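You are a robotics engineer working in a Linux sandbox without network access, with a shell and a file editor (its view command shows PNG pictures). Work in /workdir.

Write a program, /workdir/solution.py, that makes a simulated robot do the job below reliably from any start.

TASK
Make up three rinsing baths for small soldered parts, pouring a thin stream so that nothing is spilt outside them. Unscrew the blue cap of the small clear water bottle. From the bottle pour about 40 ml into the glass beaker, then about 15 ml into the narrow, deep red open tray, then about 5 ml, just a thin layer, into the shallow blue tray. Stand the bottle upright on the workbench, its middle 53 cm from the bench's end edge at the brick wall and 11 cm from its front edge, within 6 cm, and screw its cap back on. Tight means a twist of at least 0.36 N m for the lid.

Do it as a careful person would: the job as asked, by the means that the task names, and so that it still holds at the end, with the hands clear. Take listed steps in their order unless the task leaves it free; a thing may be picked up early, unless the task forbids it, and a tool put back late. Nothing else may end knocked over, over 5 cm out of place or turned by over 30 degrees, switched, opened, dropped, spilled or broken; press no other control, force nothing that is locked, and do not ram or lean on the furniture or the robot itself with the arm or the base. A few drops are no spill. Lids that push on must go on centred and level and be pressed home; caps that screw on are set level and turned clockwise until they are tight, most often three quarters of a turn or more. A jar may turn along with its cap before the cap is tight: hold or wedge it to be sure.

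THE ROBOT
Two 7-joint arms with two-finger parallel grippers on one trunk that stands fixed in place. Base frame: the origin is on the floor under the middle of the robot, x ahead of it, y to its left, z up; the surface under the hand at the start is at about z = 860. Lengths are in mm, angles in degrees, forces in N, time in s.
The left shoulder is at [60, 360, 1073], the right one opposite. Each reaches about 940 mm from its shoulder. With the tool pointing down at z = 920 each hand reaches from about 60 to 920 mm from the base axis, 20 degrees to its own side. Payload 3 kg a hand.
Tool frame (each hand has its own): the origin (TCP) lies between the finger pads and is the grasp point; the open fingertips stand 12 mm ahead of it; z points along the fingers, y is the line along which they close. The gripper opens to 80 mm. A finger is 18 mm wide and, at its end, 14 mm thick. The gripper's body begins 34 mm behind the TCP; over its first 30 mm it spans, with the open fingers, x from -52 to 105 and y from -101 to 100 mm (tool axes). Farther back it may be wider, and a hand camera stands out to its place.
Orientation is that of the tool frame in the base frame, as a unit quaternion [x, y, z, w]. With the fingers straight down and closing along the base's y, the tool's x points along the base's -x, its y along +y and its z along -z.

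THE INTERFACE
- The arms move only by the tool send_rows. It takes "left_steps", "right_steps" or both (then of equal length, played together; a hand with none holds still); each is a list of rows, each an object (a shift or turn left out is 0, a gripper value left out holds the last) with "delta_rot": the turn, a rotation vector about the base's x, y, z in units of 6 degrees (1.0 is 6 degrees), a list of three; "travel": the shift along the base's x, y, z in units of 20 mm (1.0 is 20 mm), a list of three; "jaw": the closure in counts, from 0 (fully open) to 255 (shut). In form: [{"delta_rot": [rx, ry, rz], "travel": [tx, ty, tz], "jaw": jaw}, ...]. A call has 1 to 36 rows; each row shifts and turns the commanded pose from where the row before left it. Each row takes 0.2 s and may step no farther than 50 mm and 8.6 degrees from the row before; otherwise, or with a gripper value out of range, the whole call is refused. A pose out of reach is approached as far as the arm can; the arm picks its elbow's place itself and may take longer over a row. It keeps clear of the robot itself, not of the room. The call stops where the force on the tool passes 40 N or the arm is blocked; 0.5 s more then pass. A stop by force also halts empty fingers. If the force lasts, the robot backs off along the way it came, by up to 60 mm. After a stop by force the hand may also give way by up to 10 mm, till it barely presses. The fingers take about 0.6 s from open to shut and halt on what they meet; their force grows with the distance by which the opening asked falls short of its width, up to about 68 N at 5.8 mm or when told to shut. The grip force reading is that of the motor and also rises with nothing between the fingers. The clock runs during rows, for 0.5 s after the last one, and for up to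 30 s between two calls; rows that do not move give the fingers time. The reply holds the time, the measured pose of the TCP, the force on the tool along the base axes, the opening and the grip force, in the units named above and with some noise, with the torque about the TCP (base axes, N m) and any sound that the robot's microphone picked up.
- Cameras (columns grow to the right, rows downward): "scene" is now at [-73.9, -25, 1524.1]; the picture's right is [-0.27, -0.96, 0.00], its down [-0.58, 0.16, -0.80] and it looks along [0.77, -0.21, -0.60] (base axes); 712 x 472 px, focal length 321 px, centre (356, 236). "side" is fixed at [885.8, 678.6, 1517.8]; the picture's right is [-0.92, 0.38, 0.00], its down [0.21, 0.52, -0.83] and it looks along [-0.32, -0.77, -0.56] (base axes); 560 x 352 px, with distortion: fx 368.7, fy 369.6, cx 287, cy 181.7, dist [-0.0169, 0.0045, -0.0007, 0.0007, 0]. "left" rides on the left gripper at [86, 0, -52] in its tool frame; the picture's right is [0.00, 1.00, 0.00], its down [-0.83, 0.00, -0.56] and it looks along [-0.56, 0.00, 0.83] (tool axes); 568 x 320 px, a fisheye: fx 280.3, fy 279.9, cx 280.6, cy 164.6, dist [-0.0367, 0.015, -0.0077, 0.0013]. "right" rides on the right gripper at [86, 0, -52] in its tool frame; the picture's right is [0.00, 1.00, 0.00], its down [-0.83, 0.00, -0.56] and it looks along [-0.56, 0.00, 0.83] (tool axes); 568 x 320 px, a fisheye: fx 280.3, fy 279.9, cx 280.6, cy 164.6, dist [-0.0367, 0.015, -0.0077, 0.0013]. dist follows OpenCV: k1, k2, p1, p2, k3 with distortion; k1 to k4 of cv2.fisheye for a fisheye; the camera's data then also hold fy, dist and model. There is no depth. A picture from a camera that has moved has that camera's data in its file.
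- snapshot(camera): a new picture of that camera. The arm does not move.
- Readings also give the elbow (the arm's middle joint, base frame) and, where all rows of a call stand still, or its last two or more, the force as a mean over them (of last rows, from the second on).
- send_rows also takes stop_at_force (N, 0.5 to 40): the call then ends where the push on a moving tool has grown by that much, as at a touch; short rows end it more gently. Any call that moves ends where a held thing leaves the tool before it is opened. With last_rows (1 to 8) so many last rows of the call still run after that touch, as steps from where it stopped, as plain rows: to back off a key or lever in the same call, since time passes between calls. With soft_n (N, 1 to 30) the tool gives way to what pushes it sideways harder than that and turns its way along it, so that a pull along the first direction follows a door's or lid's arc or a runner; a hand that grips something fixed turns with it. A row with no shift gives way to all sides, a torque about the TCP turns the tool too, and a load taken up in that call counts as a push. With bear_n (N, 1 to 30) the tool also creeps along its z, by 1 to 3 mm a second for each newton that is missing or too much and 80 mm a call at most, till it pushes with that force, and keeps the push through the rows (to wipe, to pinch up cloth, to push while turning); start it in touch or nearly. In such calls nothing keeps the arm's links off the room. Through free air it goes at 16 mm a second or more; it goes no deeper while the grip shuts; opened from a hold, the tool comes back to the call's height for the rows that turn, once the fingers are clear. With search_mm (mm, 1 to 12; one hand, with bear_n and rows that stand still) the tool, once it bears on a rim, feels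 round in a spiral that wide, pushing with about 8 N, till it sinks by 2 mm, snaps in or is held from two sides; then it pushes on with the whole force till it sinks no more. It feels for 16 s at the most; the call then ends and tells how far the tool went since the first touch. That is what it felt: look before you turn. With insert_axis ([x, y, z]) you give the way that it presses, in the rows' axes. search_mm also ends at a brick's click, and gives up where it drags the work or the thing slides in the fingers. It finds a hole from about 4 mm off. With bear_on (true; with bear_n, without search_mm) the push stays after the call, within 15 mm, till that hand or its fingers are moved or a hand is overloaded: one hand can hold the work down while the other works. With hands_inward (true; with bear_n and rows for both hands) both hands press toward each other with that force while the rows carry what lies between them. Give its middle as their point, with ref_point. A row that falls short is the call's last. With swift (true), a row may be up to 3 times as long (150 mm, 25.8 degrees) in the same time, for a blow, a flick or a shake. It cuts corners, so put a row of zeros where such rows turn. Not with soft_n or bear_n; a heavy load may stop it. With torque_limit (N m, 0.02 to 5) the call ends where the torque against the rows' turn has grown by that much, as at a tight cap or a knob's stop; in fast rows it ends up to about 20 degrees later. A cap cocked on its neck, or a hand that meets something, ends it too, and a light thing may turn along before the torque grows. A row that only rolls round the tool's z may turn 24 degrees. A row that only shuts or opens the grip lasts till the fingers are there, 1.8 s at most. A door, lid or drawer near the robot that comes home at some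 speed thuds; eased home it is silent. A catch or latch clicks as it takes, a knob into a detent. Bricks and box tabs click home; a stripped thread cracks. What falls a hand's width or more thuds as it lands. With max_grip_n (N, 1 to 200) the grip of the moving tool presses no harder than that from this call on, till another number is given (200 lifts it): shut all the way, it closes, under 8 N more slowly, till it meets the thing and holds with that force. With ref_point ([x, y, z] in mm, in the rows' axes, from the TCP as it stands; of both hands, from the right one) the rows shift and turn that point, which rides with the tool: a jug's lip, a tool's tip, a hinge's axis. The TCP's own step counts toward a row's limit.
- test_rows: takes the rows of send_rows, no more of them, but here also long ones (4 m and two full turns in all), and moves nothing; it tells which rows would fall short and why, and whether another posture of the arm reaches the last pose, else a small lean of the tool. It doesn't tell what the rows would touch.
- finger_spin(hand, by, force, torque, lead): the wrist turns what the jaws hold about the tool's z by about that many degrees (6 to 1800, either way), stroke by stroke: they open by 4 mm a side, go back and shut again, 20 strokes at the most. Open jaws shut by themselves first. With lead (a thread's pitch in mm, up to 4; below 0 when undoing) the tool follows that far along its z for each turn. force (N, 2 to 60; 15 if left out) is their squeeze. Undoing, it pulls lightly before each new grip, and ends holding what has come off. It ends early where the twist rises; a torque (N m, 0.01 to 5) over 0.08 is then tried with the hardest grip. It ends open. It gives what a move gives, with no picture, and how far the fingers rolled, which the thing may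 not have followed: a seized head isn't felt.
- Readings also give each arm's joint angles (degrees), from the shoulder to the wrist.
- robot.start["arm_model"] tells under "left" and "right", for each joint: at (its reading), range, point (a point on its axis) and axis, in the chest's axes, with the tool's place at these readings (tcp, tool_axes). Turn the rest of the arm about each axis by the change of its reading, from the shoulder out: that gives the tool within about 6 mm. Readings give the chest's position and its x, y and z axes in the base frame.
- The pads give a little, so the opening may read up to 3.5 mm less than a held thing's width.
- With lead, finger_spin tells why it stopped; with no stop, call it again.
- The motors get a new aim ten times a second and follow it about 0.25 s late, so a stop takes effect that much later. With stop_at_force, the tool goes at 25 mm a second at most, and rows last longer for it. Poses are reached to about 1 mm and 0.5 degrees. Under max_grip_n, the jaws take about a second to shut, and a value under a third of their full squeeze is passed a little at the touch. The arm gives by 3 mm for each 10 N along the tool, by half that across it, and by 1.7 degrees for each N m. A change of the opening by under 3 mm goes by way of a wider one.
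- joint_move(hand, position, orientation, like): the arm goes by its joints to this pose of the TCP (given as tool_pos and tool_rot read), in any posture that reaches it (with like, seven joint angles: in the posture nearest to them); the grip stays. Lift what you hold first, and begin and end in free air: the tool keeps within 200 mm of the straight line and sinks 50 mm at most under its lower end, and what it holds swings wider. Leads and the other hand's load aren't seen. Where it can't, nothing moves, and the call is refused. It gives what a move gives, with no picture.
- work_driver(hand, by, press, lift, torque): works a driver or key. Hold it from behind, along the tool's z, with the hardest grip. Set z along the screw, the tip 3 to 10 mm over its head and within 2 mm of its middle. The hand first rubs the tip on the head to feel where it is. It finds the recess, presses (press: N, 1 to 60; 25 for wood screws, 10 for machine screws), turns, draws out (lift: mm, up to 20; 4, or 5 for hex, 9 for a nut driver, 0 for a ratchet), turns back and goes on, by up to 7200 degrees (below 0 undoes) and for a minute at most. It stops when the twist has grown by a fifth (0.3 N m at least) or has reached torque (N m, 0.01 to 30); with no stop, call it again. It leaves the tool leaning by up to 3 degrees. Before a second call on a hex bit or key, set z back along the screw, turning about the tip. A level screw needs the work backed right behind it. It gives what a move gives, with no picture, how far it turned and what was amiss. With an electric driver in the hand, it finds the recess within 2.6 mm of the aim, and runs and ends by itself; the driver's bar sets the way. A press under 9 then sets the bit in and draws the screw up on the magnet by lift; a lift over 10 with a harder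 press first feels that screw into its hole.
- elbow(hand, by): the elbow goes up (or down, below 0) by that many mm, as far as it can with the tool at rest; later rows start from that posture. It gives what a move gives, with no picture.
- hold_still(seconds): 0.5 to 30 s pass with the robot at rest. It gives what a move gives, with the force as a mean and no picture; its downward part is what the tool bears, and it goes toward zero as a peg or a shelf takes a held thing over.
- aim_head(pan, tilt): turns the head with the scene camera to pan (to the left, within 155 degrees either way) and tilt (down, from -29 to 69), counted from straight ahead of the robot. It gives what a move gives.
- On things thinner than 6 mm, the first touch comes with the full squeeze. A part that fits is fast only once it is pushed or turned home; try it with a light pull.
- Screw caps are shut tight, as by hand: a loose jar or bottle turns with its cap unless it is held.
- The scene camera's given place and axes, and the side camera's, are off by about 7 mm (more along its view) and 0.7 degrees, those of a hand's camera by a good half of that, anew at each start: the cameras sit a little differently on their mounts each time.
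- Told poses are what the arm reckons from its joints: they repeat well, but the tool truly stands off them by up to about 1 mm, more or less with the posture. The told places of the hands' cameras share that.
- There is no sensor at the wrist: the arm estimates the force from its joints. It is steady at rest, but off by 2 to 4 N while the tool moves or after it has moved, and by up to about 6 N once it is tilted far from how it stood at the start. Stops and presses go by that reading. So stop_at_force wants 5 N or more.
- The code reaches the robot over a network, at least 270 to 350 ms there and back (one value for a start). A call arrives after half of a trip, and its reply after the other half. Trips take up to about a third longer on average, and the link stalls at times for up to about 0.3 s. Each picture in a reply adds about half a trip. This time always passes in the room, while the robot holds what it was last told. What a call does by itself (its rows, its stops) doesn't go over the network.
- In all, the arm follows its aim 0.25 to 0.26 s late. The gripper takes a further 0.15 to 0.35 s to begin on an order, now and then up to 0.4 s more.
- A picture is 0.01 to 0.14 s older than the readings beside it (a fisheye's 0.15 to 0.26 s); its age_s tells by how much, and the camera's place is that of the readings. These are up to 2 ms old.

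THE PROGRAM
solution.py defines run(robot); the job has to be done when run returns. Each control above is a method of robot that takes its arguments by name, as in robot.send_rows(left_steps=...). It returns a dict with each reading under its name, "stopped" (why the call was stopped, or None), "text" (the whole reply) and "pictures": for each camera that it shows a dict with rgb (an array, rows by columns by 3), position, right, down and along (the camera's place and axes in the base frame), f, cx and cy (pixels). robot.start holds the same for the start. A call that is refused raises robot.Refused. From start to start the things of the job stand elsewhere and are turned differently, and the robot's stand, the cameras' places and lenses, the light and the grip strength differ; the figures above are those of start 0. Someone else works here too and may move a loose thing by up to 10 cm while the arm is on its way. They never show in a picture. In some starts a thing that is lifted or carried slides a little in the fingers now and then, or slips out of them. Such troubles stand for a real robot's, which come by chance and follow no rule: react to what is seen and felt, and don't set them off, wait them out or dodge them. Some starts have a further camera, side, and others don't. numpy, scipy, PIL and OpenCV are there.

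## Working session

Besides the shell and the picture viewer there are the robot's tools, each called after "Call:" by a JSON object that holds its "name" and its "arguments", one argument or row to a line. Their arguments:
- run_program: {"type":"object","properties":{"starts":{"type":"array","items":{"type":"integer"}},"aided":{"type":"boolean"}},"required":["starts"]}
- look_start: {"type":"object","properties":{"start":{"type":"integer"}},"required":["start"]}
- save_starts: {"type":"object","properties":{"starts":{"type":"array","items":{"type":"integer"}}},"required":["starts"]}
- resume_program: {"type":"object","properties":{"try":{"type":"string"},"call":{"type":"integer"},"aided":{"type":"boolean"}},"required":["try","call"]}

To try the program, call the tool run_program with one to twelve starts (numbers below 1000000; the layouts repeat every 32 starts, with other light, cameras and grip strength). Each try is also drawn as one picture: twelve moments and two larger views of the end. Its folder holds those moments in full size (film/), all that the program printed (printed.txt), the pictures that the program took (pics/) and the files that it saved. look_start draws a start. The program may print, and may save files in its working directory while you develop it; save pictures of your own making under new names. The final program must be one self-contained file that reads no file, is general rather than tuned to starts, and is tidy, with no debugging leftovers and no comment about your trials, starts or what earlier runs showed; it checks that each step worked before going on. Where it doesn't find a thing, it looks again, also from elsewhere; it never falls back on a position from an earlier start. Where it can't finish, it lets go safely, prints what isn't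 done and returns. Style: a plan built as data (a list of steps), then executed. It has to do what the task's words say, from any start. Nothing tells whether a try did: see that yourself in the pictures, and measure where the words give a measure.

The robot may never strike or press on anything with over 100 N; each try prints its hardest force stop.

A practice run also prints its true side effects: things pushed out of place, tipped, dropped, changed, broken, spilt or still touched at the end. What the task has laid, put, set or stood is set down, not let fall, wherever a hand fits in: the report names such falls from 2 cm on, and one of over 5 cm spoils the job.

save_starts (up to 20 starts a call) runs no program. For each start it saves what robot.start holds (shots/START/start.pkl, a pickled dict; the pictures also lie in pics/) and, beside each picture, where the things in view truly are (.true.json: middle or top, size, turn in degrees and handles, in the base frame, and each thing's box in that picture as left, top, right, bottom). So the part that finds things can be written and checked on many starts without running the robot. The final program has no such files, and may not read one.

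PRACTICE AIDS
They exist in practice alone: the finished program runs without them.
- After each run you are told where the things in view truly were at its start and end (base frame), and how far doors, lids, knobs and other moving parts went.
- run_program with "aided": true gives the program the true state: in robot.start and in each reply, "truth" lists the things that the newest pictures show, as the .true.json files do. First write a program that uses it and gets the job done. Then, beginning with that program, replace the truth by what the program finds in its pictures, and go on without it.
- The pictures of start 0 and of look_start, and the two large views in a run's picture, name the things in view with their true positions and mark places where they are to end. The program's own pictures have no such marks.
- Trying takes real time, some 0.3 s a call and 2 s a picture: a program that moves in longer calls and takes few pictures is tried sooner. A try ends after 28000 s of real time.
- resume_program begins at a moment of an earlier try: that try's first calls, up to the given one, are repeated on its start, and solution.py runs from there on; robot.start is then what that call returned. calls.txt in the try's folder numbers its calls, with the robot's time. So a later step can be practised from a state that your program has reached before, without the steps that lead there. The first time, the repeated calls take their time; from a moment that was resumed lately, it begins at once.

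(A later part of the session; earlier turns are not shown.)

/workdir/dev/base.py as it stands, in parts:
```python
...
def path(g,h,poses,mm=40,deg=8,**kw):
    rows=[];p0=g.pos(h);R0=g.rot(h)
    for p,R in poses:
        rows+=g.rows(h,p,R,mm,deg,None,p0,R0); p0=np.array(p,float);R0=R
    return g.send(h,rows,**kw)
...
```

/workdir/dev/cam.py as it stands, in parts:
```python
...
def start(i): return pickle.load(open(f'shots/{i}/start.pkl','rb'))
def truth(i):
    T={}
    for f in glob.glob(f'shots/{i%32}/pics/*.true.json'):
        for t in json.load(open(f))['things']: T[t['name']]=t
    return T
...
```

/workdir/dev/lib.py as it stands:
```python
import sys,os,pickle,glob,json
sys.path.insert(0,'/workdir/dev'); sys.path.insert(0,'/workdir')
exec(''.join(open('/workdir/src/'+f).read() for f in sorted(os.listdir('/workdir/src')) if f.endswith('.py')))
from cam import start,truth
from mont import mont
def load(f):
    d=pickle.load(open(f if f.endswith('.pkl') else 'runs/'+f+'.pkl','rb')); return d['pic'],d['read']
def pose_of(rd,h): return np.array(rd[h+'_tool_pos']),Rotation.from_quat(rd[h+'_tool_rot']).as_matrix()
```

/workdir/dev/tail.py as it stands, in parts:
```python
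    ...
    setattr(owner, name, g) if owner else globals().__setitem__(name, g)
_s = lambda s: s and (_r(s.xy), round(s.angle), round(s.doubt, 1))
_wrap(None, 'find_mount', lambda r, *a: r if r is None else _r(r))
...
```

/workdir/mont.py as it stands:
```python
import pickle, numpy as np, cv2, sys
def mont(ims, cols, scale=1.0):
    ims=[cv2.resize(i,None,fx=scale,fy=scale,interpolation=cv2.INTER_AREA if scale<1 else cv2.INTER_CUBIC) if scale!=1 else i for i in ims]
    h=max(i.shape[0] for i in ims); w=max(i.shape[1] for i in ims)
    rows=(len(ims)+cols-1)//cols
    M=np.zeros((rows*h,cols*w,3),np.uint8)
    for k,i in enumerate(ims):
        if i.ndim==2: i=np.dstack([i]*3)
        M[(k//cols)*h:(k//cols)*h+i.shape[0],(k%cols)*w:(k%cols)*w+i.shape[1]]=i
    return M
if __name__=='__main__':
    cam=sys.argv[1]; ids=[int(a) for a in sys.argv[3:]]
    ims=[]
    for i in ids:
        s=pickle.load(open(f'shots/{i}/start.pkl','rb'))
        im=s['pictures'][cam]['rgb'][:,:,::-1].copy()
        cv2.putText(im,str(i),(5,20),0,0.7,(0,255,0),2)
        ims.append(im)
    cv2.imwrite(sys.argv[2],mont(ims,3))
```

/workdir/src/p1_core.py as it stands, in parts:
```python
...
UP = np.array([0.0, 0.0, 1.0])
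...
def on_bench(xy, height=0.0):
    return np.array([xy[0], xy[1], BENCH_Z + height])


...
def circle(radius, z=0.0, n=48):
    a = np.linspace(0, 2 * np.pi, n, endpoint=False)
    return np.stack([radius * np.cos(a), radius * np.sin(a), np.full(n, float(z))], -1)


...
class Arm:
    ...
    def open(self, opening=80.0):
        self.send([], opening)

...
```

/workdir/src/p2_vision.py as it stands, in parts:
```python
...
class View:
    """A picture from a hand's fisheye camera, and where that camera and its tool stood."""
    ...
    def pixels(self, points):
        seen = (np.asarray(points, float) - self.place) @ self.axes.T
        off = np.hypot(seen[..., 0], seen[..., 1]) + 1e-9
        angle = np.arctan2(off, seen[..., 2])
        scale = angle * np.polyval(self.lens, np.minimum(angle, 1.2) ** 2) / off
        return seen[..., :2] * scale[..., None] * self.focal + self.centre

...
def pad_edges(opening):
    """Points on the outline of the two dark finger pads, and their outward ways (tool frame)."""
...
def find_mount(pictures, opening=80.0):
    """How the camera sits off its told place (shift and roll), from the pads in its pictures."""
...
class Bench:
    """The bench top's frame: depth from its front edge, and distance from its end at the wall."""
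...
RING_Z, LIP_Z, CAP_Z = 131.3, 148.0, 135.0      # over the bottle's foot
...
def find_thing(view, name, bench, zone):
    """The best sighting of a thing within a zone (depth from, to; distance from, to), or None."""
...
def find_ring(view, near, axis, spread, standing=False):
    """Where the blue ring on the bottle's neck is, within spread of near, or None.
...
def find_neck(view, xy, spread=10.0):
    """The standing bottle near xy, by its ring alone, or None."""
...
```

Call:
{"name": "run_program", "arguments": {
  "starts": [0,16,5,29]
}}

```text
start 0: the program ran to its end; ended at 71 s after 36 calls; force stops 0; side effects: water bottle is still touched; picture: runs/014_start0/film.png
truly, at the start (base frame, mm): water bottle middle [768.0, 103.0, 934.0], turned -18.0 degrees; lab beaker middle [701.0, -206.0, 907.0], turned 143.0 degrees; small red tray middle [762.0, 224.0, 870.0], turned 35.0 degrees; blue load tray middle [682.0, 181.0, 864.0], turned -62.0 degrees; workbench right end top [780.0, -120.0, 860.0], turned -90.0 degrees; vice jaw middle [545.0, -320.0, 930.0], slid to 0.0 (shut 0.0, open 80.0); vice screw bar middle [470.0, -320.0, 906.0], turned to 0.0 degrees (shut 0.0, open 200.0); lid middle [768.0, 103.0, 1003.0], turned -18.0 degrees; parts scale tare button middle [879.0, -215.0, 879.0], slid to -0.0 (shut 0.0, open 2.0)
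truly, at the end (base frame, mm): water bottle middle [666.0, 77.0, 934.0], turned -16.0 degrees; lab beaker middle [701.0, -206.0, 907.0], turned 143.0 degrees; small red tray middle [762.0, 224.0, 870.0], turned 35.0 degrees; blue load tray middle [682.0, 181.0, 864.0], turned -62.0 degrees; workbench right end top [780.0, -120.0, 860.0], turned -90.0 degrees; lid middle [666.0, 77.0, 1004.0], turned -16.0 degrees; brass wire coil middle [880.0, 144.0, 862.0], turned 130.0 degrees; copper wire coil middle [903.0, 182.0, 862.0], turned 90.0 degrees; cell tester middle [915.0, 5.0, 871.0], turned -90.0 degrees; test button middle [935.0, -22.0, 884.0], slid to -0.0 (shut 0.0, open 3.0); AA cell middle [996.0, 38.0, 867.0], turned -6.0 degrees; AA cell middle [1000.0, 12.0, 867.0], turned -1.0 degrees; AA cell middle [996.0, -14.0, 867.0], turned 4.0 degrees; AA cell middle [1000.0, -40.0, 867.0], turned 9.0 degrees; parts scale tare button middle [879.0, -215.0, 879.0], slid to -0.0 (shut 0.0, open 2.0); big flat screwdriver middle [1030.0, 202.0, 875.0], turned 63.0 degrees
truly, parts that move: vice jaw slides from 0 (shut) to 80 (open) mm: 0 at the start, 0 to 0 on the way, 0 at the end; vice screw bar turns from 0 (shut) to 200 (open) degrees: 0 at the start, 0 to 0 on the way, 0 at the end; parts scale tare button slides from 0 (shut) to 2 (open) mm: -0 at the start, -0 to -0 on the way, -0 at the end; crane boom turns from 0 (shut) to 360 (open) degrees: -0 at the start, -0 to -0 on the way, -0 at the end; test button slides from 0 (shut) to 3 (open) mm: -0 at the start, -0 to -0 on the way, -0 at the end
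13|21 bench [587.0, -447.2] -0.4 {'red tray': ([758.3, 222.7], -54, np.float64(2.2)), 'blue tray': ([679.2, 179.9], -62, np.float64(2.1)), 'bottle': ([764.4, 104.5], 5, np.float64(2.9)), 'beaker': ([701.8, -209.8], 0, np.float64(2.0))}
24|47   fetch (array([660.85761593,  82.28805495]),)
0:0/0s 1:13/21s end 36/70s real 171s

start 16: the program ran to its end; ended at 45 s after 24 calls; force stops 0; side effects: water bottle is still touched; picture: runs/014_start16/film.png
truly, at the start (base frame, mm): water bottle middle [627.0, -251.0, 934.0], turned 161.0 degrees; lab beaker middle [702.0, -394.0, 907.0], turned -23.0 degrees; small red tray middle [714.0, 277.0, 870.0], turned 80.0 degrees; blue load tray middle [721.0, 111.0, 864.0], turned -103.0 degrees; workbench right end top [730.0, -170.0, 860.0], turned -90.0 degrees; lid middle [627.0, -251.0, 1003.0], turned 161.0 degrees; vice jaw middle [494.0, -370.0, 930.0], slid to 0.0 (shut 0.0, open 80.0); vice screw bar middle [420.0, -370.0, 906.0], turned to 0.0 degrees (shut 0.0, open 200.0)
truly, at the end (base frame, mm): water bottle middle [649.0, 42.0, 934.0], turned -128.0 degrees; lab beaker middle [702.0, -394.0, 907.0], turned -23.0 degrees; small red tray middle [714.0, 277.0, 870.0], turned 80.0 degrees; blue load tray middle [721.0, 111.0, 864.0], turned -103.0 degrees; workbench right end top [730.0, -170.0, 860.0], turned -90.0 degrees; lid middle [649.0, 42.0, 1004.0], turned -128.0 degrees; brass wire coil middle [830.0, 94.0, 862.0], turned 130.0 degrees; copper wire coil middle [853.0, 132.0, 862.0], turned 90.0 degrees; cell tester middle [865.0, -45.0, 871.0], turned -90.0 degrees; test button middle [885.0, -72.0, 884.0], slid to -0.0 (shut 0.0, open 3.0); AA cell middle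 [946.0, -12.0, 867.0], turned -6.0 degrees; AA cell middle [950.0, -38.0, 867.0], turned -1.0 degrees; AA cell middle [946.0, -64.0, 867.0], turned 4.0 degrees; big flat screwdriver middle [980.0, 152.0, 875.0], turned 63.0 degrees; AA cell middle [950.0, -90.0, 867.0], turned 9.0 degrees; parts scale tare button middle [829.0, -265.0, 879.0], slid to -0.0 (shut 0.0, open 2.0)
truly, parts that move: vice jaw slides from 0 (shut) to 80 (open) mm: 0 at the start, 0 to 0 on the way, 0 at the end; vice screw bar turns from 0 (shut) to 200 (open) degrees: 0 at the start, 0 to 0 on the way, 0 at the end; crane boom turns from 0 (shut) to 360 (open) degrees: -0 at the start, -0 to -0 on the way, -0 at the end; parts scale tare button slides from 0 (shut) to 2 (open) mm: -0 at the start, -0 to -0 on the way, -0 at the end; test button slides from 0 (shut) to 3 (open) mm: -0 at the start, -0 to -0 on the way, -0 at the end
9|16 bench [538.3, -488.4] 0.0 {'red tray': ([713.8, 277.6], -11, np.float64(2.3)), 'blue tray': ([720.7, 112.9], 79, np.float64(2.8)), 'bottle': ([623.2, -250.6], -3, np.float64(1.5)), 'beaker': ([698.0, -393.4], 0, np.float64(3.5))}
0:0/0s 1:9/16s end 24/44s real 91s

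start 5: the program ran to its end; ended at 44 s after 23 calls; force stops 0; side effects: water bottle is still touched; picture: runs/014_start5/film.png
truly, at the start (base frame, mm): water bottle middle [638.0, -187.0, 934.0], turned 164.0 degrees; lab beaker middle [662.0, -454.0, 907.0], turned -135.0 degrees; small red tray middle [739.0, 176.0, 870.0], turned -44.0 degrees; blue load tray middle [737.0, -77.0, 864.0], turned -55.0 degrees; workbench right end top [730.0, -220.0, 860.0], turned -90.0 degrees; vice jaw middle [495.0, -420.0, 930.0], slid to 0.0 (shut 0.0, open 80.0); lid middle [638.0, -187.0, 1003.0], turned 164.0 degrees; vice screw bar middle [420.0, -420.0, 906.0], turned to 0.0 degrees (shut 0.0, open 200.0)
truly, at the end (base frame, mm): water bottle middle [647.0, -19.0, 934.0], turned 177.0 degrees; lab beaker middle [662.0, -454.0, 907.0], turned -135.0 degrees; small red tray middle [739.0, 176.0, 870.0], turned -44.0 degrees; blue load tray middle [737.0, -77.0, 864.0], turned -55.0 degrees; workbench right end top [730.0, -220.0, 860.0], turned -90.0 degrees; lid middle [647.0, -19.0, 1004.0], turned 177.0 degrees; brass wire coil middle [830.0, 44.0, 862.0], turned 130.0 degrees; copper wire coil middle [853.0, 82.0, 862.0], turned 90.0 degrees; cell tester middle [865.0, -95.0, 871.0], turned -90.0 degrees; test button middle [885.0, -122.0, 884.0], slid to -0.0 (shut 0.0, open 3.0); AA cell middle [946.0, -62.0, 867.0], turned -6.0 degrees; AA cell middle [950.0, -88.0, 867.0], turned -1.0 degrees; AA cell middle [946.0, -114.0, 867.0], turned 4.0 degrees; AA cell middle [950.0, -140.0, 867.0], turned 9.0 degrees; big flat screwdriver middle [980.0, 102.0, 875.0], turned 63.0 degrees; parts scale tare button middle [829.0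, -315.0, 879.0], slid to -0.0 (shut 0.0, open 2.0)
truly, parts that move: vice jaw slides from 0 (shut) to 80 (open) mm: 0 at the start, 0 to 0 on the way, 0 at the end; vice screw bar turns from 0 (shut) to 200 (open) degrees: 0 at the start, 0 to 0 on the way, 0 at the end; crane boom turns from 0 (shut) to 360 (open) degrees: -0 at the start, -0 to -0 on the way, -0 at the end; parts scale tare button slides from 0 (shut) to 2 (open) mm: -0 at the start, -0 to -0 on the way, -0 at the end; test button slides from 0 (shut) to 3 (open) mm: -0 at the start, -0 to -0 on the way, -0 at the end
9|16 bench [532.3, -549.0] -0.3 {'red tray': ([733.2, 171.0], 46, np.float64(2.4)), 'blue tray': ([730.5, -80.6], -56, np.float64(3.7)), 'bottle': ([629.7, -188.8], -6, np.float64(3.2)), 'beaker': ([656.4, -454.9], 0, np.float64(3.0))}
0:0/0s 1:9/16s end 23/44s real 93s

start 29: the program ran to its end; ended at 45 s after 24 calls; force stops 0; side effects: water bottle is still touched; picture: runs/014_start29/film.png
truly, at the start (base frame, mm): water bottle middle [712.0, -278.0, 934.0], turned -120.0 degrees; lab beaker middle [818.0, -162.0, 907.0], turned -40.0 degrees; small red tray middle [724.0, 119.0, 870.0], turned -47.0 degrees; blue load tray middle [860.0, -36.0, 864.0], turned 43.0 degrees; workbench right end top [830.0, -220.0, 860.0], turned -90.0 degrees; lid middle [712.0, -278.0, 1003.0], turned -120.0 degrees; vice jaw middle [594.0, -420.0, 930.0], slid to 0.0 (shut 0.0, open 80.0); vice screw bar middle [520.0, -420.0, 906.0], turned to 0.0 degrees (shut 0.0, open 200.0)
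truly, at the end (base frame, mm): water bottle middle [719.0, 20.0, 934.0], turned -67.0 degrees; lab beaker middle [818.0, -162.0, 907.0], turned -40.0 degrees; small red tray middle [724.0, 119.0, 870.0], turned -47.0 degrees; blue load tray middle [860.0, -36.0, 864.0], turned 43.0 degrees; workbench right end top [830.0, -220.0, 860.0], turned -90.0 degrees; lid middle [719.0, 20.0, 1004.0], turned -67.0 degrees; brass wire coil middle [930.0, 44.0, 862.0], turned 130.0 degrees; copper wire coil middle [953.0, 82.0, 862.0], turned 90.0 degrees; cell tester middle [965.0, -95.0, 871.0], turned -90.0 degrees; test button middle [985.0, -122.0, 884.0], slid to -0.0 (shut 0.0, open 3.0); AA cell middle [1046.0, -62.0, 867.0], turned -6.0 degrees; big flat screwdriver middle [1080.0, 102.0, 875.0], turned 63.0 degrees; AA cell middle [1050.0, -88.0, 867.0], turned -1.0 degrees; AA cell middle [1046.0, -114.0, 867.0], turned 4.0 degrees; AA cell middle [1050.0, -140.0, 867.0], turned 9.0 degrees; steel rule middle [1023.0, 233.0, 860.0], turned -77.0 degrees
truly, parts that move: vice jaw slides from 0 (shut) to 80 (open) mm: 0 at the start, 0 to 0 on the way, 0 at the end; vice screw bar turns from 0 (shut) to 200 (open) degrees: 0 at the start, 0 to 0 on the way, 0 at the end; crane boom turns from 0 (shut) to 360 (open) degrees: -0 at the start, -0 to -0 on the way, -0 at the end; parts scale tare button slides from 0 (shut) to 2 (open) mm: -0 at the start, -0 to -0 on the way, -0 at the end; test button slides from 0 (shut) to 3 (open) mm: -0 at the start, -0 to -0 on the way, -0 at the end
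9|14 bench [641.2, -551.2] 0.0 {'red tray': ([725.8, 119.3], 43, np.float64(2.0)), 'blue tray': ([861.3, -35.4], 43, np.float64(3.8)), 'bottle': ([715.4, -279.0], 3, np.float64(1.4)), 'beaker': ([824.1, -162.1], 0, np.float64(4.0))}
0:0/0s 1:9/14s end 24/44s real 96s
```

```bash
cd /workdir && sed -i 's/round(s.angle), round(s.doubt, 1))/round(s.angle), round(float(s.doubt), 1))/' dev/tail.py && grep -v "None)$" runs/014_start0/log.txt | cut -c1-220; for s in 16 5 29; do grep -E "find_mount|find_bench|find_ring|find_neck|'capped" runs/014_start$s/log.txt | cut -c1-150; echo; done
```

```text
   0    0.0 STEP 0 find the bench and the things on it
   0    0.0   find_bench ([589.7, -452.0], -0.13)
   1    2.6 l 9  [447.8, 448.5, 1050.0] F [-0.1, -1.8, 1.6] M [0.26, -0.17, -0.07] w 80.0 J [-3.0, -25.0, -10.0, 147.0, -5.0, 58.0, -9.0]  
   2    2.6 snapshot left 
   3    5.7 l 9  [641.3, 267.9, 1129.6] F [0.2, -0.4, -1.2] M [-0.1, -0.06, -0.06] w 80.0 J [7.0, 5.0, 2.0, 103.0, -0.0, 72.0, 9.0]  
   4    5.7 snapshot left 
   4    5.7   find_mount [-1.9, -1.9, 3.0, -0.2]
   5   10.0 l 14  [430.2, 459.6, 1229.5] F [-0.2, -0.7, 0.8] M [0.04, -0.02, -0.02] w 80.0 J [6.0, -33.0, -16.0, 126.0, -8.0, 86.0, -96.0]  
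   6   12.4 r 8  [446.0, -22.0, 1049.9] F [0.8, -1.0, 2.1] M [0.17, -0.18, -0.01] w 80.0 J [25.0, -5.0, 16.0, 127.0, 2.0, 57.0, 40.0]  
   7   12.4 snapshot right 
   8   15.3 r 8  [640.3, -152.1, 1129.7] F [0.4, 0.0, 1.1] M [-0.11, -0.07, 0.02] w 80.0 J [14.0, 10.0, 6.0, 97.0, -1.0, 73.0, 20.0]  
   9   15.3 snapshot right 
   9   15.3   find_mount None
  10   18.5 r 9  [430.7, 48.0, 1074.7] F [0.3, -1.1, 1.7] M [0.22, -0.08, 0.05] w 80.0 J [29.0, 0.0, 19.0, 117.0, -0.0, 62.0, 48.0]  
  11   18.5 snapshot right 
  11   18.5   find_mount None
  12   21.1 r 6  [430.7, -92.0, 1074.6] F [-0.1, -0.3, 1.1] M [-0.02, -0.04, -0.11] w 80.0 J [24.0, -16.0, 12.0, 135.0, 4.0, 60.0, 33.0]  
  13   21.1 snapshot right 
  13   21.1   find_mount None
  13   21.1   find_bench ([587.0, -447.2], -0.42)
  13   21.1   find_thing ('beaker', ([694.0, -202.2], 0, np.float64(8.6)))
  13   21.1   find_thing ('red tray', ([755.8, 221.5], -54, np.float64(3.5)))
  13   21.1   find_thing ('blue tray', ([676.5, 178.5], -62, np.float64(3.1)))
  13   21.1   find_thing ('capped bottle', ([760.9, 103.9], 0, np.float64(3.6)))
  13   21.1   find_thing ('blue tray', ([676.8, 182.1], -64, np.float64(4.8)))
  13   21.1   find_thing ('beaker', ([813.4, 76.7], 0, np.float64(7.7)))
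  13   21.1   find_thing ('red tray', ([758.3, 222.7], -54, np.float64(2.2)))
  13   21.1   find_thing ('blue tray', ([679.2, 179.9], -62, np.float64(2.1)))
  13   21.1   find_thing ('capped bottle', ([764.4, 104.5], 5, np.float64(2.9)))
  13   21.1   find_thing ('beaker', ([701.1, -210.3], 0, np.float64(2.5)))
  13   21.1   find_thing ('red tray', ([770.2, 220.5], -60, np.float64(4.7)))
  13   21.1   find_thing ('blue tray', ([688.6, 177.4], -62, np.float64(4.0)))
  13   21.1   find_thing ('capped bottle', ([774.4, 97.7], 2, np.float64(3.6)))
  13   21.1   find_thing ('beaker', ([701.8, -209.8], 0, np.float64(2.0)))
  13   21.1   find_thing ('red tray', ([770.8, 221.7], -58, np.float64(4.3)))
  13   21.1   find_thing ('blue tray', ([689.7, 178.7], -62, np.float64(3.6)))
  13   21.1   find_thing ('capped bottle', ([775.8, 100.2], -2, np.float64(4.2)))
  13   21.1   find_thing ('beaker', ([723.3, -332.6], 0, np.float64(21.5)))
  13   21.1   find_thing ('beaker', ([699.4, -212.0], 0, np.float64(9.2)))
  13   21.1   find_thing ('red tray', ([771.3, 217.9], -63, np.float64(6.8)))
  13   21.1   find_thing ('blue tray', ([690.6, 176.2], -64, np.float64(5.8)))
  13   21.1 bench [587.0, -447.2] -0.4 {'red tray': ([758.3, 222.7], -54, np.float64(2.2)), 'blue tray': ([679.2, 179.9], -62, np.float64(2.1)), 'bottle': ([764.4, 104.5], 5, np.float64(2.9)), 'beaker': ([701.8, -209.8],
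  13   21.1 STEP 1 take hold of the bottle
  14   28.4 r 14  [430.5, -460.2, 1228.5] F [0.0, 0.4, 1.3] M [-0.09, 0.01, -0.08] w 80.0 J [27.0, -38.0, -30.0, 125.0, -18.0, 89.0, -87.0]  
  15   32.6 l 15  [764.6, 104.5, 1057.8] F [-0.7, -1.4, 2.9] M [0.07, -0.15, 0.09] w 60.0 J [19.0, 41.0, 1.0, 60.0, -1.0, 79.0, 20.0]  
  16   32.6 snapshot left 
  16   32.6   find_thing ('red tray', ([758.9, 221.3], -56, np.float64(1.8)))
  16   32.6   find_thing ('capped bottle', ([762.5, 103.2], 0, np.float64(1.1)))
  17   35.4 l 6  [762.8, 103.3, 1007.2] F [-1.3, -1.8, 0.3] M [0.13, -0.3, -0.06] w 60.0 J [19.0, 41.0, 1.0, 67.0, -1.0, 72.0, 20.0]  
  18   36.4 l 1  [762.8, 103.2, 1009.0] F [-0.4, -1.6, -0.3] M [0.16, -0.22, -0.06] w 60.0 J [19.0, 41.0, 1.0, 67.0, -0.0, 72.0, 20.0]  
  19   37.5 l 1  [761.9, 103.6, 1007.9] F [-0.5, -0.6, 1.0] M [0.05, -0.15, -0.03] w 60.0 J [19.0, 41.0, 1.0, 68.0, -1.0, 72.0, 20.0]  
  20   38.5 l 1  [762.9, 103.3, 1007.7] F [-0.6, -1.1, 0.8] M [0.1, -0.18, -0.03] w 60.0 J [19.0, 41.0, 1.0, 67.0, -0.0, 72.0, 20.0]  
  21   40.9 l 1 {'max_grip_n': 45.0} [762.9, 103.1, 1008.0] F [-0.3, -1.6, 1.2] M [0.17, -0.11, -0.04] w 28.7 J [19.0, 41.0, 1.0, 67.0, -0.0, 72.0, 20.0]  
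  22   43.5 l 9  [660.6, 81.7, 1015.6] F [-1.7, 1.3, 1.0] M [-0.14, -0.1, -0.09] w 28.7 J [22.0, 22.0, 3.0, 96.0, -1.0, 61.0, 25.0]  
  23   45.6 l 8 {'stop_at_force': 6.0} [660.4, 81.7, 1007.8] F [-0.6, 0.6, 2.5] M [-0.05, -0.01, -0.07] w 28.7 J [22.0, 23.0, 3.0, 97.0, -1.0, 60.0, 25.0] stopped in row 6 (left hand): the force on the tool changed by as
  24   47.4 l 1  [661.0, 81.8, 1008.4] F [-0.4, 0.3, 0.9] M [-0.04, -0.06, -0.05] w 80.0 J [22.0, 23.0, 3.0, 97.0, -1.0, 60.0, 25.0]  
  24   47.4   fetch (array([660.85761593,  82.28805495]),)
  25   51.3 l 15  [429.6, 460.2, 1229.7] F [0.3, -0.2, 0.9] M [-0.06, -0.07, -0.14] w 80.0 J [11.0, -34.0, -19.0, 126.0, -11.0, 86.0, -95.0]  
  26   56.6 r 19  [566.5, 71.8, 1076.3] F [-0.3, -1.3, 3.5] M [0.1, 0.24, 0.14] w 80.0 J [40.0, 12.0, 10.0, 124.0, -127.0, 61.0, -36.0]  
  27   56.6 snapshot right 
  27   56.6   find_thing ('beaker', ([695.4, -193.2], 0, np.float64(5.5)))
  27   56.6   find_thing ('red tray', ([764.2, 231.1], -55, np.float64(3.4)))
  27   56.6   find_thing ('blue tray', ([683.5, 187.7], -62, np.float64(2.9)))
  27   56.6   find_thing ('capped bottle', ([664.9, 77.2], -4, np.float64(1.5)))
  28   60.0 r 5  [569.9, 68.8, 965.5] F [2.7, -1.9, 4.1] M [0.07, 0.39, 0.45] w 80.0 J [44.0, 25.0, 7.0, 123.0, -132.0, 70.0, -25.0]  
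  29   60.0 snapshot right 
  29   60.0   find_thing ('beaker', ([858.3, -108.1], 0, np.float64(17.7)))
  29   60.0   find_thing ('red tray', ([764.5, 229.6], -56, np.float64(3.8)))
  29   60.0   find_thing ('capped bottle', ([661.3, 75.9], -4, np.float64(2.8)))
  30   62.9 r 7  [652.6, 75.6, 924.0] F [0.2, -0.9, 4.0] M [0.01, 0.32, 0.24] w 80.0 J [40.0, 38.0, 4.0, 108.0, -137.0, 65.0, -24.0]  
  31   62.9 snapshot right 
  31   62.9   find_ring ([662.0, 76.0, 990.4], [66.82, 2.22, 9.61])
  32   65.1 r 4  [661.6, 76.8, 922.5] F [0.2, -1.1, 3.8] M [-0.03, 0.4, 0.28] w 80.0 J [40.0, 39.0, 4.0, 106.0, -137.0, 65.0, -25.0]  
  33   66.1 r 1  [662.2, 75.9, 922.7] F [0.7, -0.7, 2.9] M [0.07, 0.21, 0.2] w 80.0 J [40.0, 39.0, 4.0, 106.0, -137.0, 64.0, -25.0]  
  34   67.1 r 1  [662.2, 75.9, 922.8] F [1.4, 0.0, 2.9] M [0.18, 0.22, 0.17] w 80.0 J [40.0, 39.0, 4.0, 106.0, -137.0, 64.0, -26.0]  
  35   70.8 r 1 {'max_grip_n': 50.0} [661.9, 75.7, 923.7] F [1.7, -0.8, 2.7] M [0.24, 0.16, 0.1] w 54.5 J [40.0, 39.0, 4.0, 106.0, -137.0, 64.0, -26.0]  
  36   70.8 snapshot right 
  36   70.8   find_ring ([663.5, 79.7, 990.7], [66.75, -2.86, 1.54])
   0    0.0   find_bench ([540.4, -492.0], -0.15)
   4    6.1   find_mount [-0.5, -2.8, 3.3, 0.1]
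   9   16.2   find_mount [-0.8, -1.2, -5.7, 0.3]
   9   16.2   find_bench ([538.3, -488.4], 0.01)
   9   16.2   find_thing ('capped bottle', ([628.6, -243.2], 2, np.float64(3.6)))
   9   16.2   find_thing ('capped bottle', None)
   9   16.2   find_thing ('capped bottle', None)
   9   16.2   find_thing ('capped bottle', ([623.1, -251.8], -15, np.float64(2.1)))
   9   16.2   find_thing ('capped bottle', None)
   9   16.2   find_thing ('capped bottle', ([623.2, -250.6], -3, np.float64(1.5)))
  11   23.9   find_thing ('capped bottle', ([628.3, -256.3], -1, np.float64(1.6)))
  13   26.6   find_thing ('capped bottle', ([628.6, -257.4], -2, np.float64(2.8)))
  15   29.6   find_ring ([626.5, -251.0, 993.2], [70.41, -0.81, 4.03])
  20   35.6   find_ring ([627.0, -252.0, 992.8], [69.91, -0.35, -0.38])
  22   40.0   find_ring ([648.0, 40.2, 1145.4], [69.85, -0.38, -0.27])

   0    0.0   find_bench ([533.1, -553.0], -0.07)
   4    6.1   find_mount [2.5, 2.4, 2.8, -0.2]
   9   16.1   find_mount [-1.5, -1.4, -0.4, -0.2]
   9   16.1   find_bench ([532.3, -549.0], -0.27)
   9   16.1   find_thing ('capped bottle', ([629.7, -188.8], -6, np.float64(3.2)))
   9   16.1   find_thing ('capped bottle', None)
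   9   16.1   find_thing ('capped bottle', None)
   9   16.1   find_thing ('capped bottle', None)
   9   16.1   find_thing ('capped bottle', None)
   9   16.1   find_thing ('capped bottle', None)
  11   24.8   find_thing ('capped bottle', ([640.6, -187.3], 1, np.float64(1.7)))
  13   27.4   find_thing ('capped bottle', ([639.4, -188.0], 1, np.float64(2.6)))
  15   30.4   find_ring ([635.9, -187.6, 992.0], [68.23, 1.07, 7.99])
  19   36.1   find_ring ([636.1, -189.0, 991.9], [68.9, 0.97, 0.89])
  21   39.5   find_ring ([645.1, -20.0, 1144.0], [68.98, 0.95, 0.76])

   0    0.0   find_bench ([643.3, -554.0], 0.18)
   4    5.6   find_mount [3.7, -0.9, 0.1, -0.3]
   9   14.9   find_mount [0.5, 1.0, 0.0, 0.1]
   9   14.9   find_bench ([641.2, -551.2], 0.02)
   9   14.9   find_thing ('capped bottle', ([712.1, -274.7], 1, np.float64(5.4)))
   9   14.9   find_thing ('capped bottle', None)
   9   14.9   find_thing ('capped bottle', None)
   9   14.9   find_thing ('capped bottle', ([718.1, -278.8], 48, np.float64(2.7)))
   9   14.9   find_thing ('capped bottle', None)
   9   14.9   find_thing ('capped bottle', ([715.4, -279.0], 3, np.float64(1.4)))
  11   22.8   find_thing ('capped bottle', ([709.0, -274.4], 5, np.float64(1.5)))
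  13   25.3   find_thing ('capped bottle', ([708.6, -273.8], 12, np.float64(2.8)))
  15   28.2   find_ring ([707.7, -272.1, 992.0], [69.62, 0.63, 8.36])
  20   35.6   find_ring None
  20   35.6   find_ring ([708.1, -272.5, 992.1], [68.02, 0.1, 0.34])
  22   39.8   find_ring ([712.1, 19.0, 1143.8], [67.98, 0.1, 0.46])
```

View /workdir/runs/014_start16/film.png

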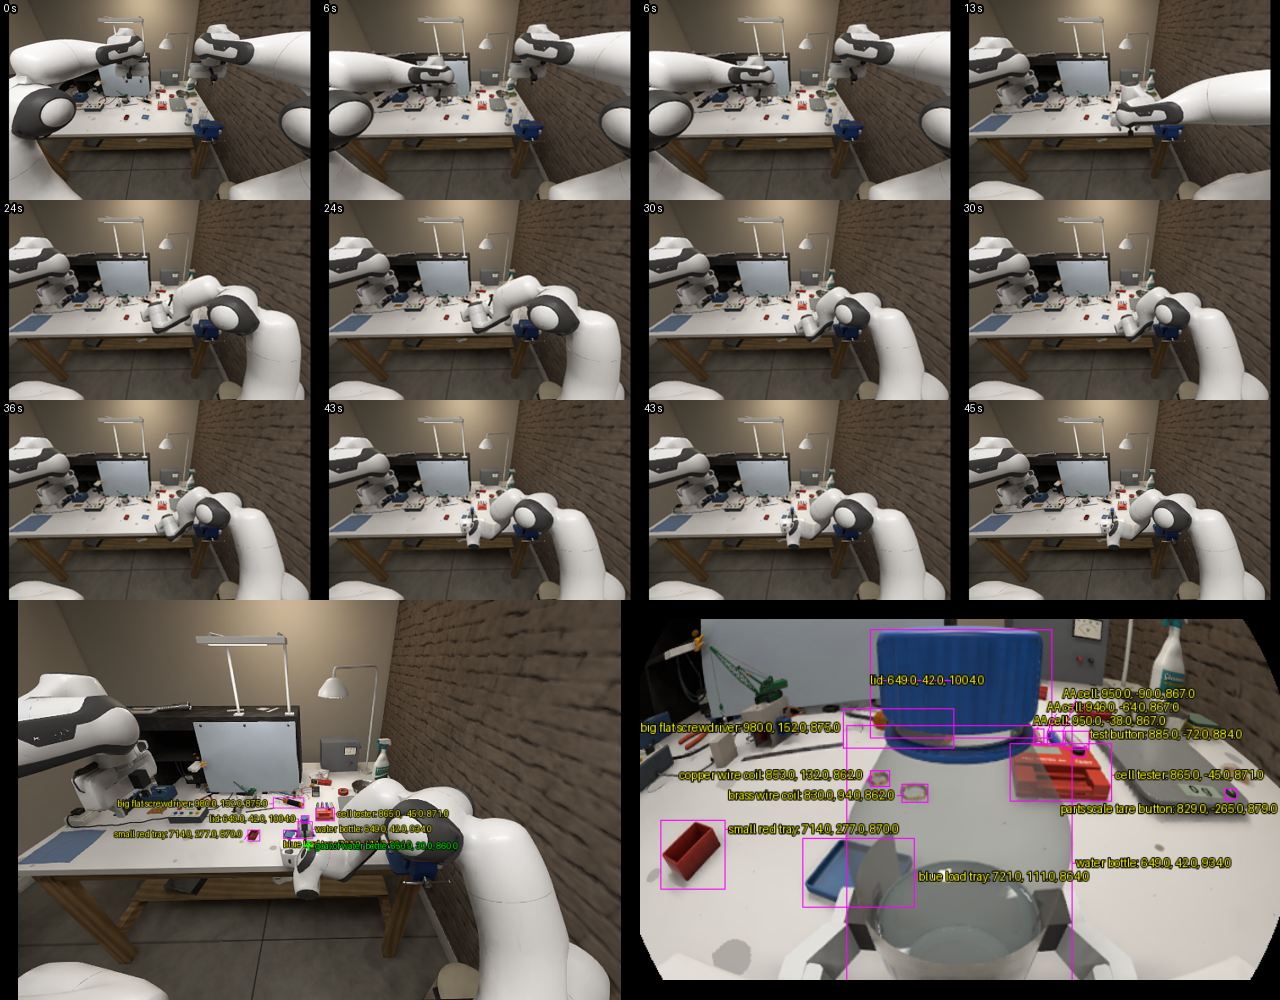

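```bash
cd /workdir && cat >> dev/lib.py <<'E'
def pic(run,n):
    f=glob.glob('runs/%s/pics/%03d_*.json'%(run,n[0] if isinstance(n,tuple) else n)); f=[g for g in f if not isinstance(n,tuple) or n[1] in g]; f=[g for g in f if 'true' not in g][0]
    d=json.load(open(f)); d['rgb']=cv2.imread(f[:-5]+'.png')[:,:,::-1].copy(); return d
def pics(run,cam): return {int(os.path.basename(f)[:3]):pic(run,(int(os.path.basename(f)[:3]),cam)) for f in sorted(glob.glob('runs/%s/pics/*_%s.json'%(run,cam)))}
def draw(view,pts,scale=1,crop=None,col=(0,0,255),im=None):
    x0,y0,x1,y1=crop or (0,0,*view.size)
    if im is None: im=cv2.resize(view.picture['rgb'][y0:y1,x0:x1,::-1],None,fx=scale,fy=scale,interpolation=cv2.INTER_CUBIC).copy()
    for p in view.pixels(np.reshape(pts,(-1,3))): cv2.circle(im,tuple(np.round((p-(x0,y0)+0.5)*scale-0.5).astype(int).tolist()),1,col,-1)
    return im
E
ls runs/014_start29/pics; cat > dev/t3.py <<'E'
exec(open('dev/lib.py').read())
ims=[]
for run,cam,m in (('014_start29','right',[0.5,1.0,0,0.1]),('014_start0','left',[-1.9,-1.9,3.0,-0.2]),('014_start0','right',[0,0,0,0]),('014_start16','right',[-0.8,-1.2,-5.7,0.3])):
    P=list(pics(run,cam).values()); v=View(P[1],m)
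    pts=v.tool[0]+pad_edges(80)[0]@v.tool[1].T
    ims.append(draw(v,pts,4,(90,200,480,320)))
cv2.imwrite('v/a.png',mont(ims,1))
E
python3 dev/t3.py
```

```text
000_left.json
000_left.png
000_right.json
000_right.png
000_scene.json
000_scene.png
000_side.json
000_side.png
002_left.json
002_left.png
005_left.json
005_left.png
009_right.json
009_right.png
011_right.json
011_right.png
014_right.json
014_right.png
016_right.json
016_right.png
019_right.json
019_right.png
025_right.json
025_right.png
027_right.json
027_right.png
```

View /workdir/v/a.png

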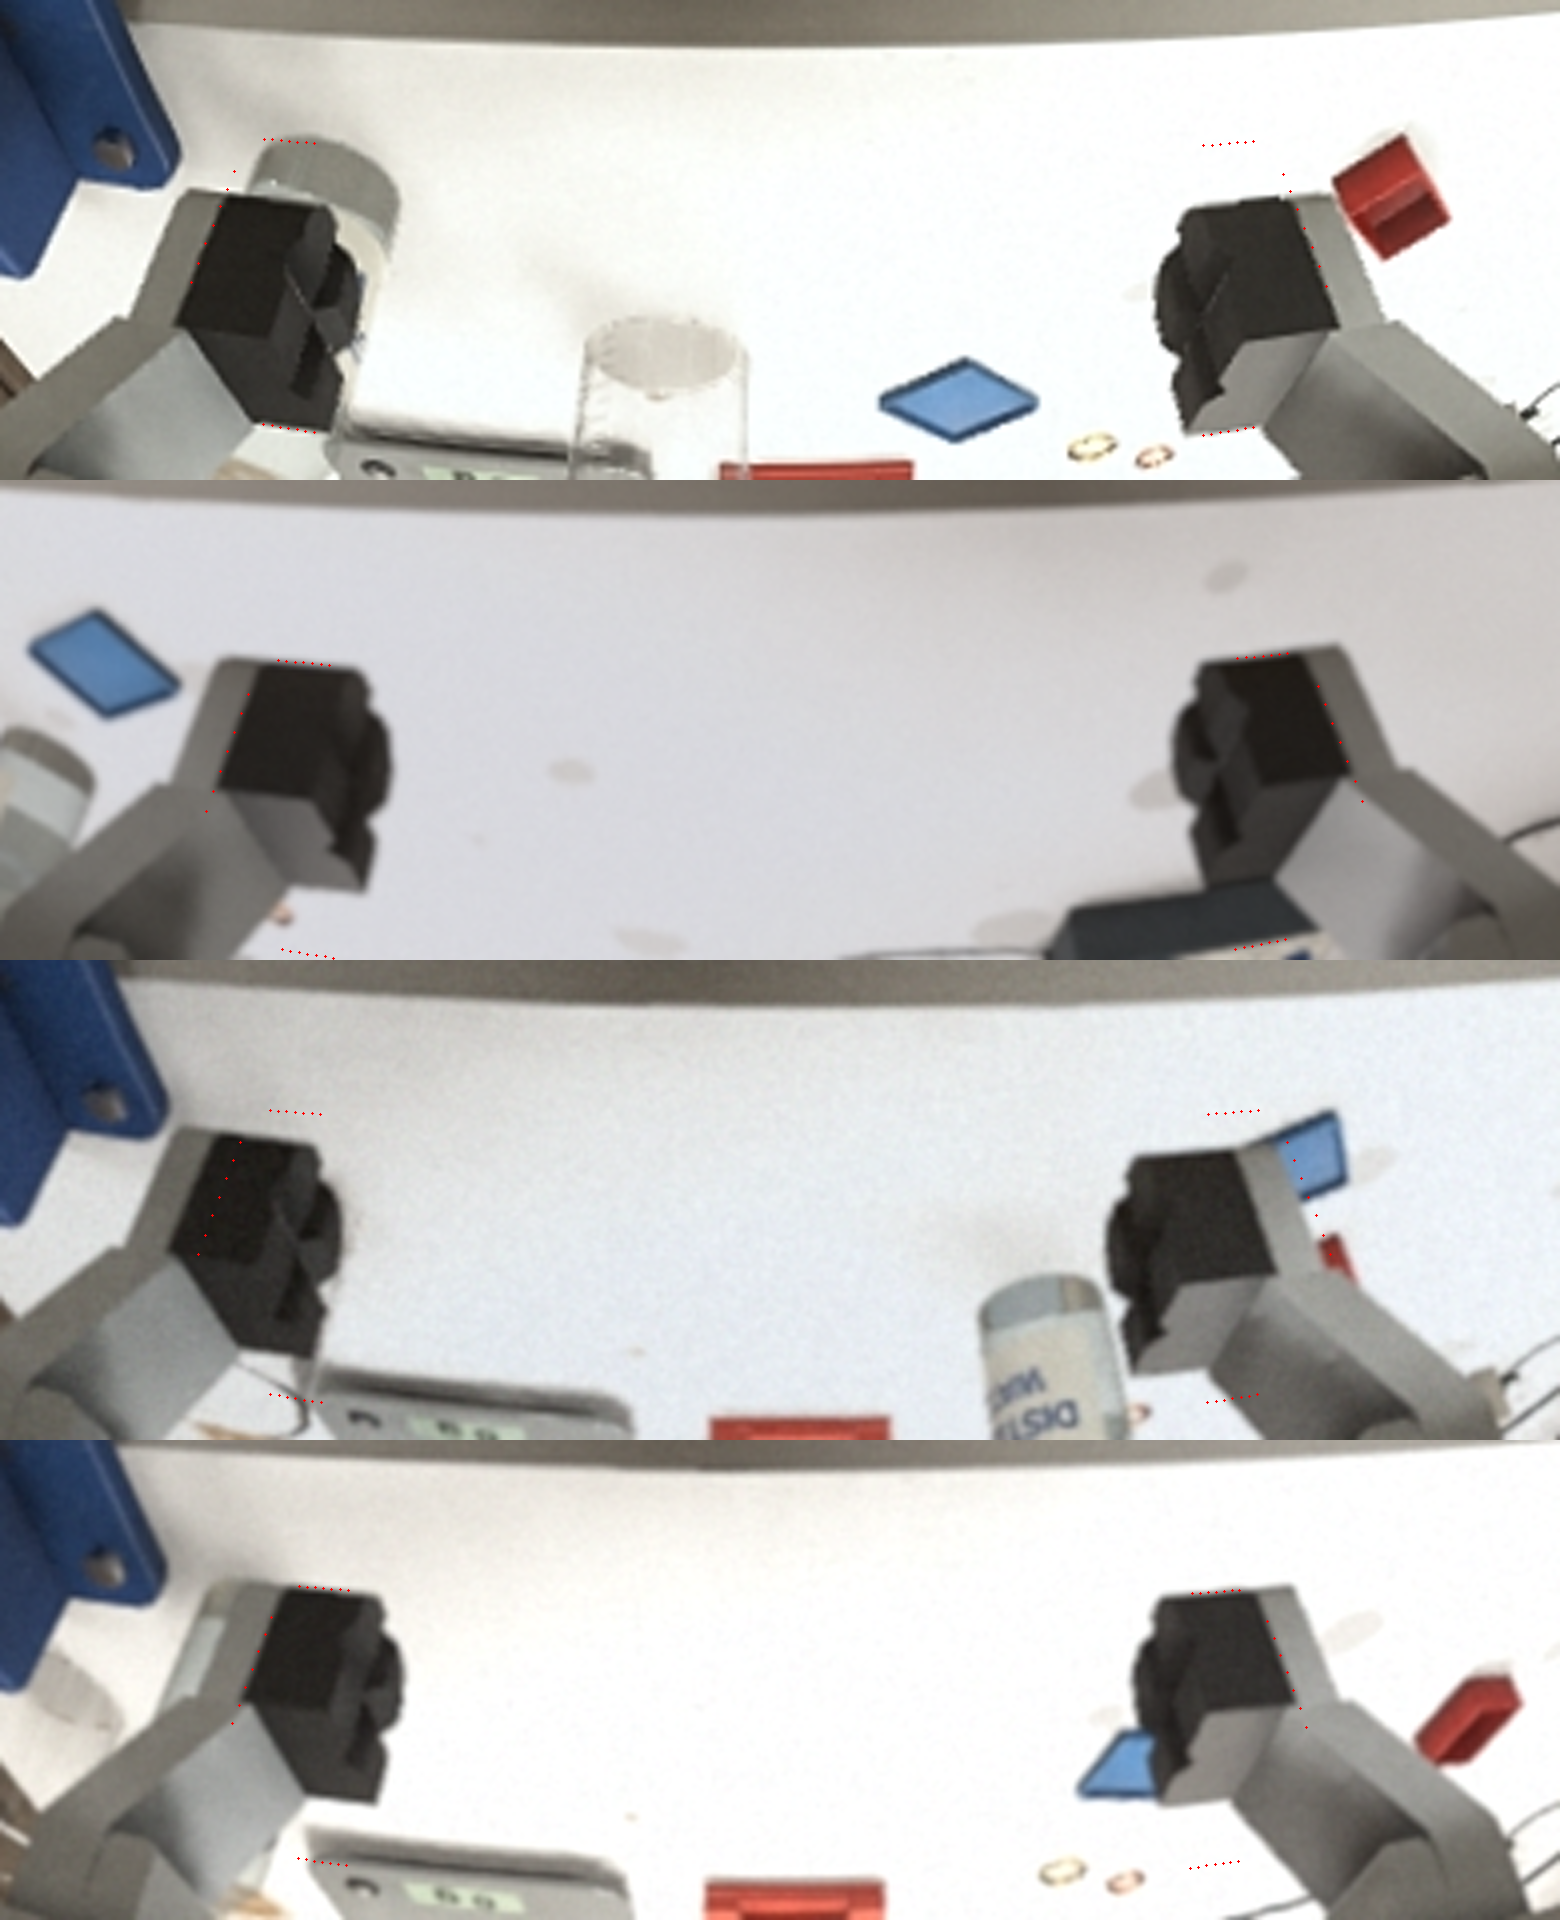

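```bash
cd /workdir && cat > dev/t4.py <<'E'
exec(open('dev/lib.py').read())
S=[start(i)['pictures'][c] for i in range(40) for c in ('left','right')]
def test(tip,root,thick,half=9.0,sub=S):
    global PAD_TIP,PAD_ROOT,PAD_THICK,PAD_HALF
    PAD_TIP,PAD_ROOT,PAD_THICK,PAD_HALF=tip,root,thick,half
    M=[find_mount([p]) for p in sub]; M=np.array([m for m in M if m is not None])
    print(tip,root,thick,half,len(M),'mean',M.mean(0).round(2),'sd',M.std(0).round(2)); return M
for a in eval(sys.argv[1]): M=test(*a)
E
time python3 dev/t4.py "[(12,-5,9),(12,-4,9),(12,-3,9),(9,-6.5,9)]"
```

```text
12 -5 9 9.0 75 mean [ 0.22 -0.71  1.7   0.04] sd [2.81 2.28 4.36 0.5 ]
12 -4 9 9.0 76 mean [ 0.17 -0.74  1.77 -0.05] sd [2.77 2.1  4.16 0.45]
12 -3 9 9.0 77 mean [ 0.05 -0.93  2.14 -0.03] sd [2.76 2.15 4.16 0.38]
9 -6.5 9 9.0 77 mean [ 0.02  0.81 -0.48 -0.05] sd [2.84 2.16 4.32 0.41]
real	0m48.909s
user	0m48.316s
sys	0m0.669s
```

```bash
cd /workdir && cat > dev/t5.py <<'E'
exec(open('dev/lib.py').read())
cases=[]
for run,near,B in (('014_start0',-2,(666,77)),('014_start16',-3,(627,-251)),('014_start5',-3,(638,-187)),('014_start29',-3,(712,-278))):
    P=list(pics(run,'right').values()); cases.append((run,P[:3],P[near],B,P[near-2],P[near-1]))
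cases.append(('20',[start(20)['pictures']['right'],load('012_start20/pre')[0]],load('012_start20/at')[0],(642,-39),None,None))
cases.append(('30',[start(30)['pictures']['right'],load('009_start30/pre')[0]],load('009_start30/at')[0],truth(30)['water bottle']['centre'][:2],None,None))
for a in eval(sys.argv[1]):
    PAD_TIP,PAD_ROOT,PAD_THICK,PAD_HALF=a; print(a); E=[]
    for run,P,p,B,hi,lo in cases:
        m=find_mount(P); v=View(p,m); r=find_ring(v,on_bench(B,RING_Z),UP,9)
        e=(r-on_bench(B,RING_Z))@v.tool[1]; E.append(e); s=''
        for q in (hi,lo):
            if q:
                w=View(q,m)
                for f in (find_thing(w,'capped bottle',Bench((0,-1000),0),(0,2000,0,2000)),find_neck(w,np.array(B)+(3,-4))):
                    s+=' %s'%(f and ((on_bench(f.xy)-on_bench(B))@w.tool[1])[1:].round(1))
        print('  ',run,m.round(1),e.round(1),s)
    print('  mean',np.mean(E,0).round(2),'sd',np.std(E,0).round(2))
E
time python3 dev/t5.py "[(10.2,-5.3,9,9),(10.2,-5.3,8.5,9),(10,-6.5,9,8)]"
```

```text
(10.2, -5.3, 9, 9)
   014_start0 [ 4.5 -1.7 -1.2  0.1] [ 0.9  5.  -3.4]  [4.3 0.9] [4.1 0.3] [5.2 0.9] [5.5 0.6]
   014_start16 [-0.3  0.1 -7.7 -0.2] [ 1.8  1.2 -2.2]  [0.9 3.1] [1.2 2.7] [1.7 4.3] [2.  3.1]
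   014_start5 [-1.5 -0.4 -1.9 -0.3] [ 0.7  1.1 -3.7]  [-0.4  0.7] [-0.2  0.2] [ 0.6 -0.3] [ 0.7 -0.7]
   014_start29 [ 0.8 -1.7  4.2 -0. ] [ 0.7 -0.4 -2.5]  [-0.2  0.2] [-0.1 -0.1] [-0.  -0.7] [-0.  -0.5]
   20 [ 0.4  2.6 -2.3 -0.4] [ 0.8 -0.3 -2.9] 
   30 [-0.6 -2.4  4.   0.3] [ 0.7 -0.1 -1. ] 
  mean [ 0.93  1.09 -2.62] sd [0.39 1.86 0.89]
(10.2, -5.3, 8.5, 9)
   014_start0 [ 4.  -1.  -0.6  0.5] [ 0.2  4.2 -3.6]  [4.2 0.2] [ 4.  -0.3] [ 4.3 -1.4] [ 4.5 -1.1]
   014_start16 [-0.8  0.8 -7.3  0.3] [ 1.2  0.4 -2.7]  [0.7 2.3] [1.  2.1] [0.9 2.1] [1.  1.5]
   014_start5 [-2.   0.2 -1.3  0.3] [-0.2  0.4 -3.4]  [-0.4  0. ] [-0.4 -0.4] [-0.3 -2.4] [-0.2 -2.2]
   014_start29 [ 2.3 -2.8  2.1  0.1] [ 2.7  1.  -3.4]  [1.5 0.8] [1.6 0.2] [1.5 4. ] [1.8 2.8]
   20 [-0.1  2.8 -1.2  0.1] [ 0.1 -1.1 -2.3] 
   30 [-0.3 -1.9  4.8 -0. ] [-0.1  0.4 -0.6] 
  mean [ 0.64  0.88 -2.67] sd [1.03 1.64 1.02]
(10, -6.5, 9, 8)
   014_start0 [ 4.5 -0.7 -0.7  0.1] [-0.2  5.  -3.5]  [ 4.3 -0.3] [ 4.2 -0.7] [ 5.1 -2.2] [ 5.4 -1.8]
   014_start16 [  0.9  -0.2 -10.4   0.2] [ 3.6  2.2 -4.5]  [2.4 2.7] [2.7 2. ] [2.7 6.9] [3.  4.5]
   014_start5 [-1.5  0.6 -1.5 -0.2] [-0.3  1.1 -3.9]  [-0.3 -0.5] [-0.2 -0.8] [ 0.5 -3.3] [ 0.6 -2.9]Traceback (most recent call last):
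  File "/workdir/dev/t5.py", line 11, in <module>
    e=(r-on_bench(B,RING_Z))@v.tool[1]; E.append(e); s=''
       ~^~~~~~~~~~~~~~~~~~~
TypeError: unsupported operand type(s) for -: 'NoneType' and 'float'

real	0m6.349s
user	0m6.431s
sys	0m0.108s
```

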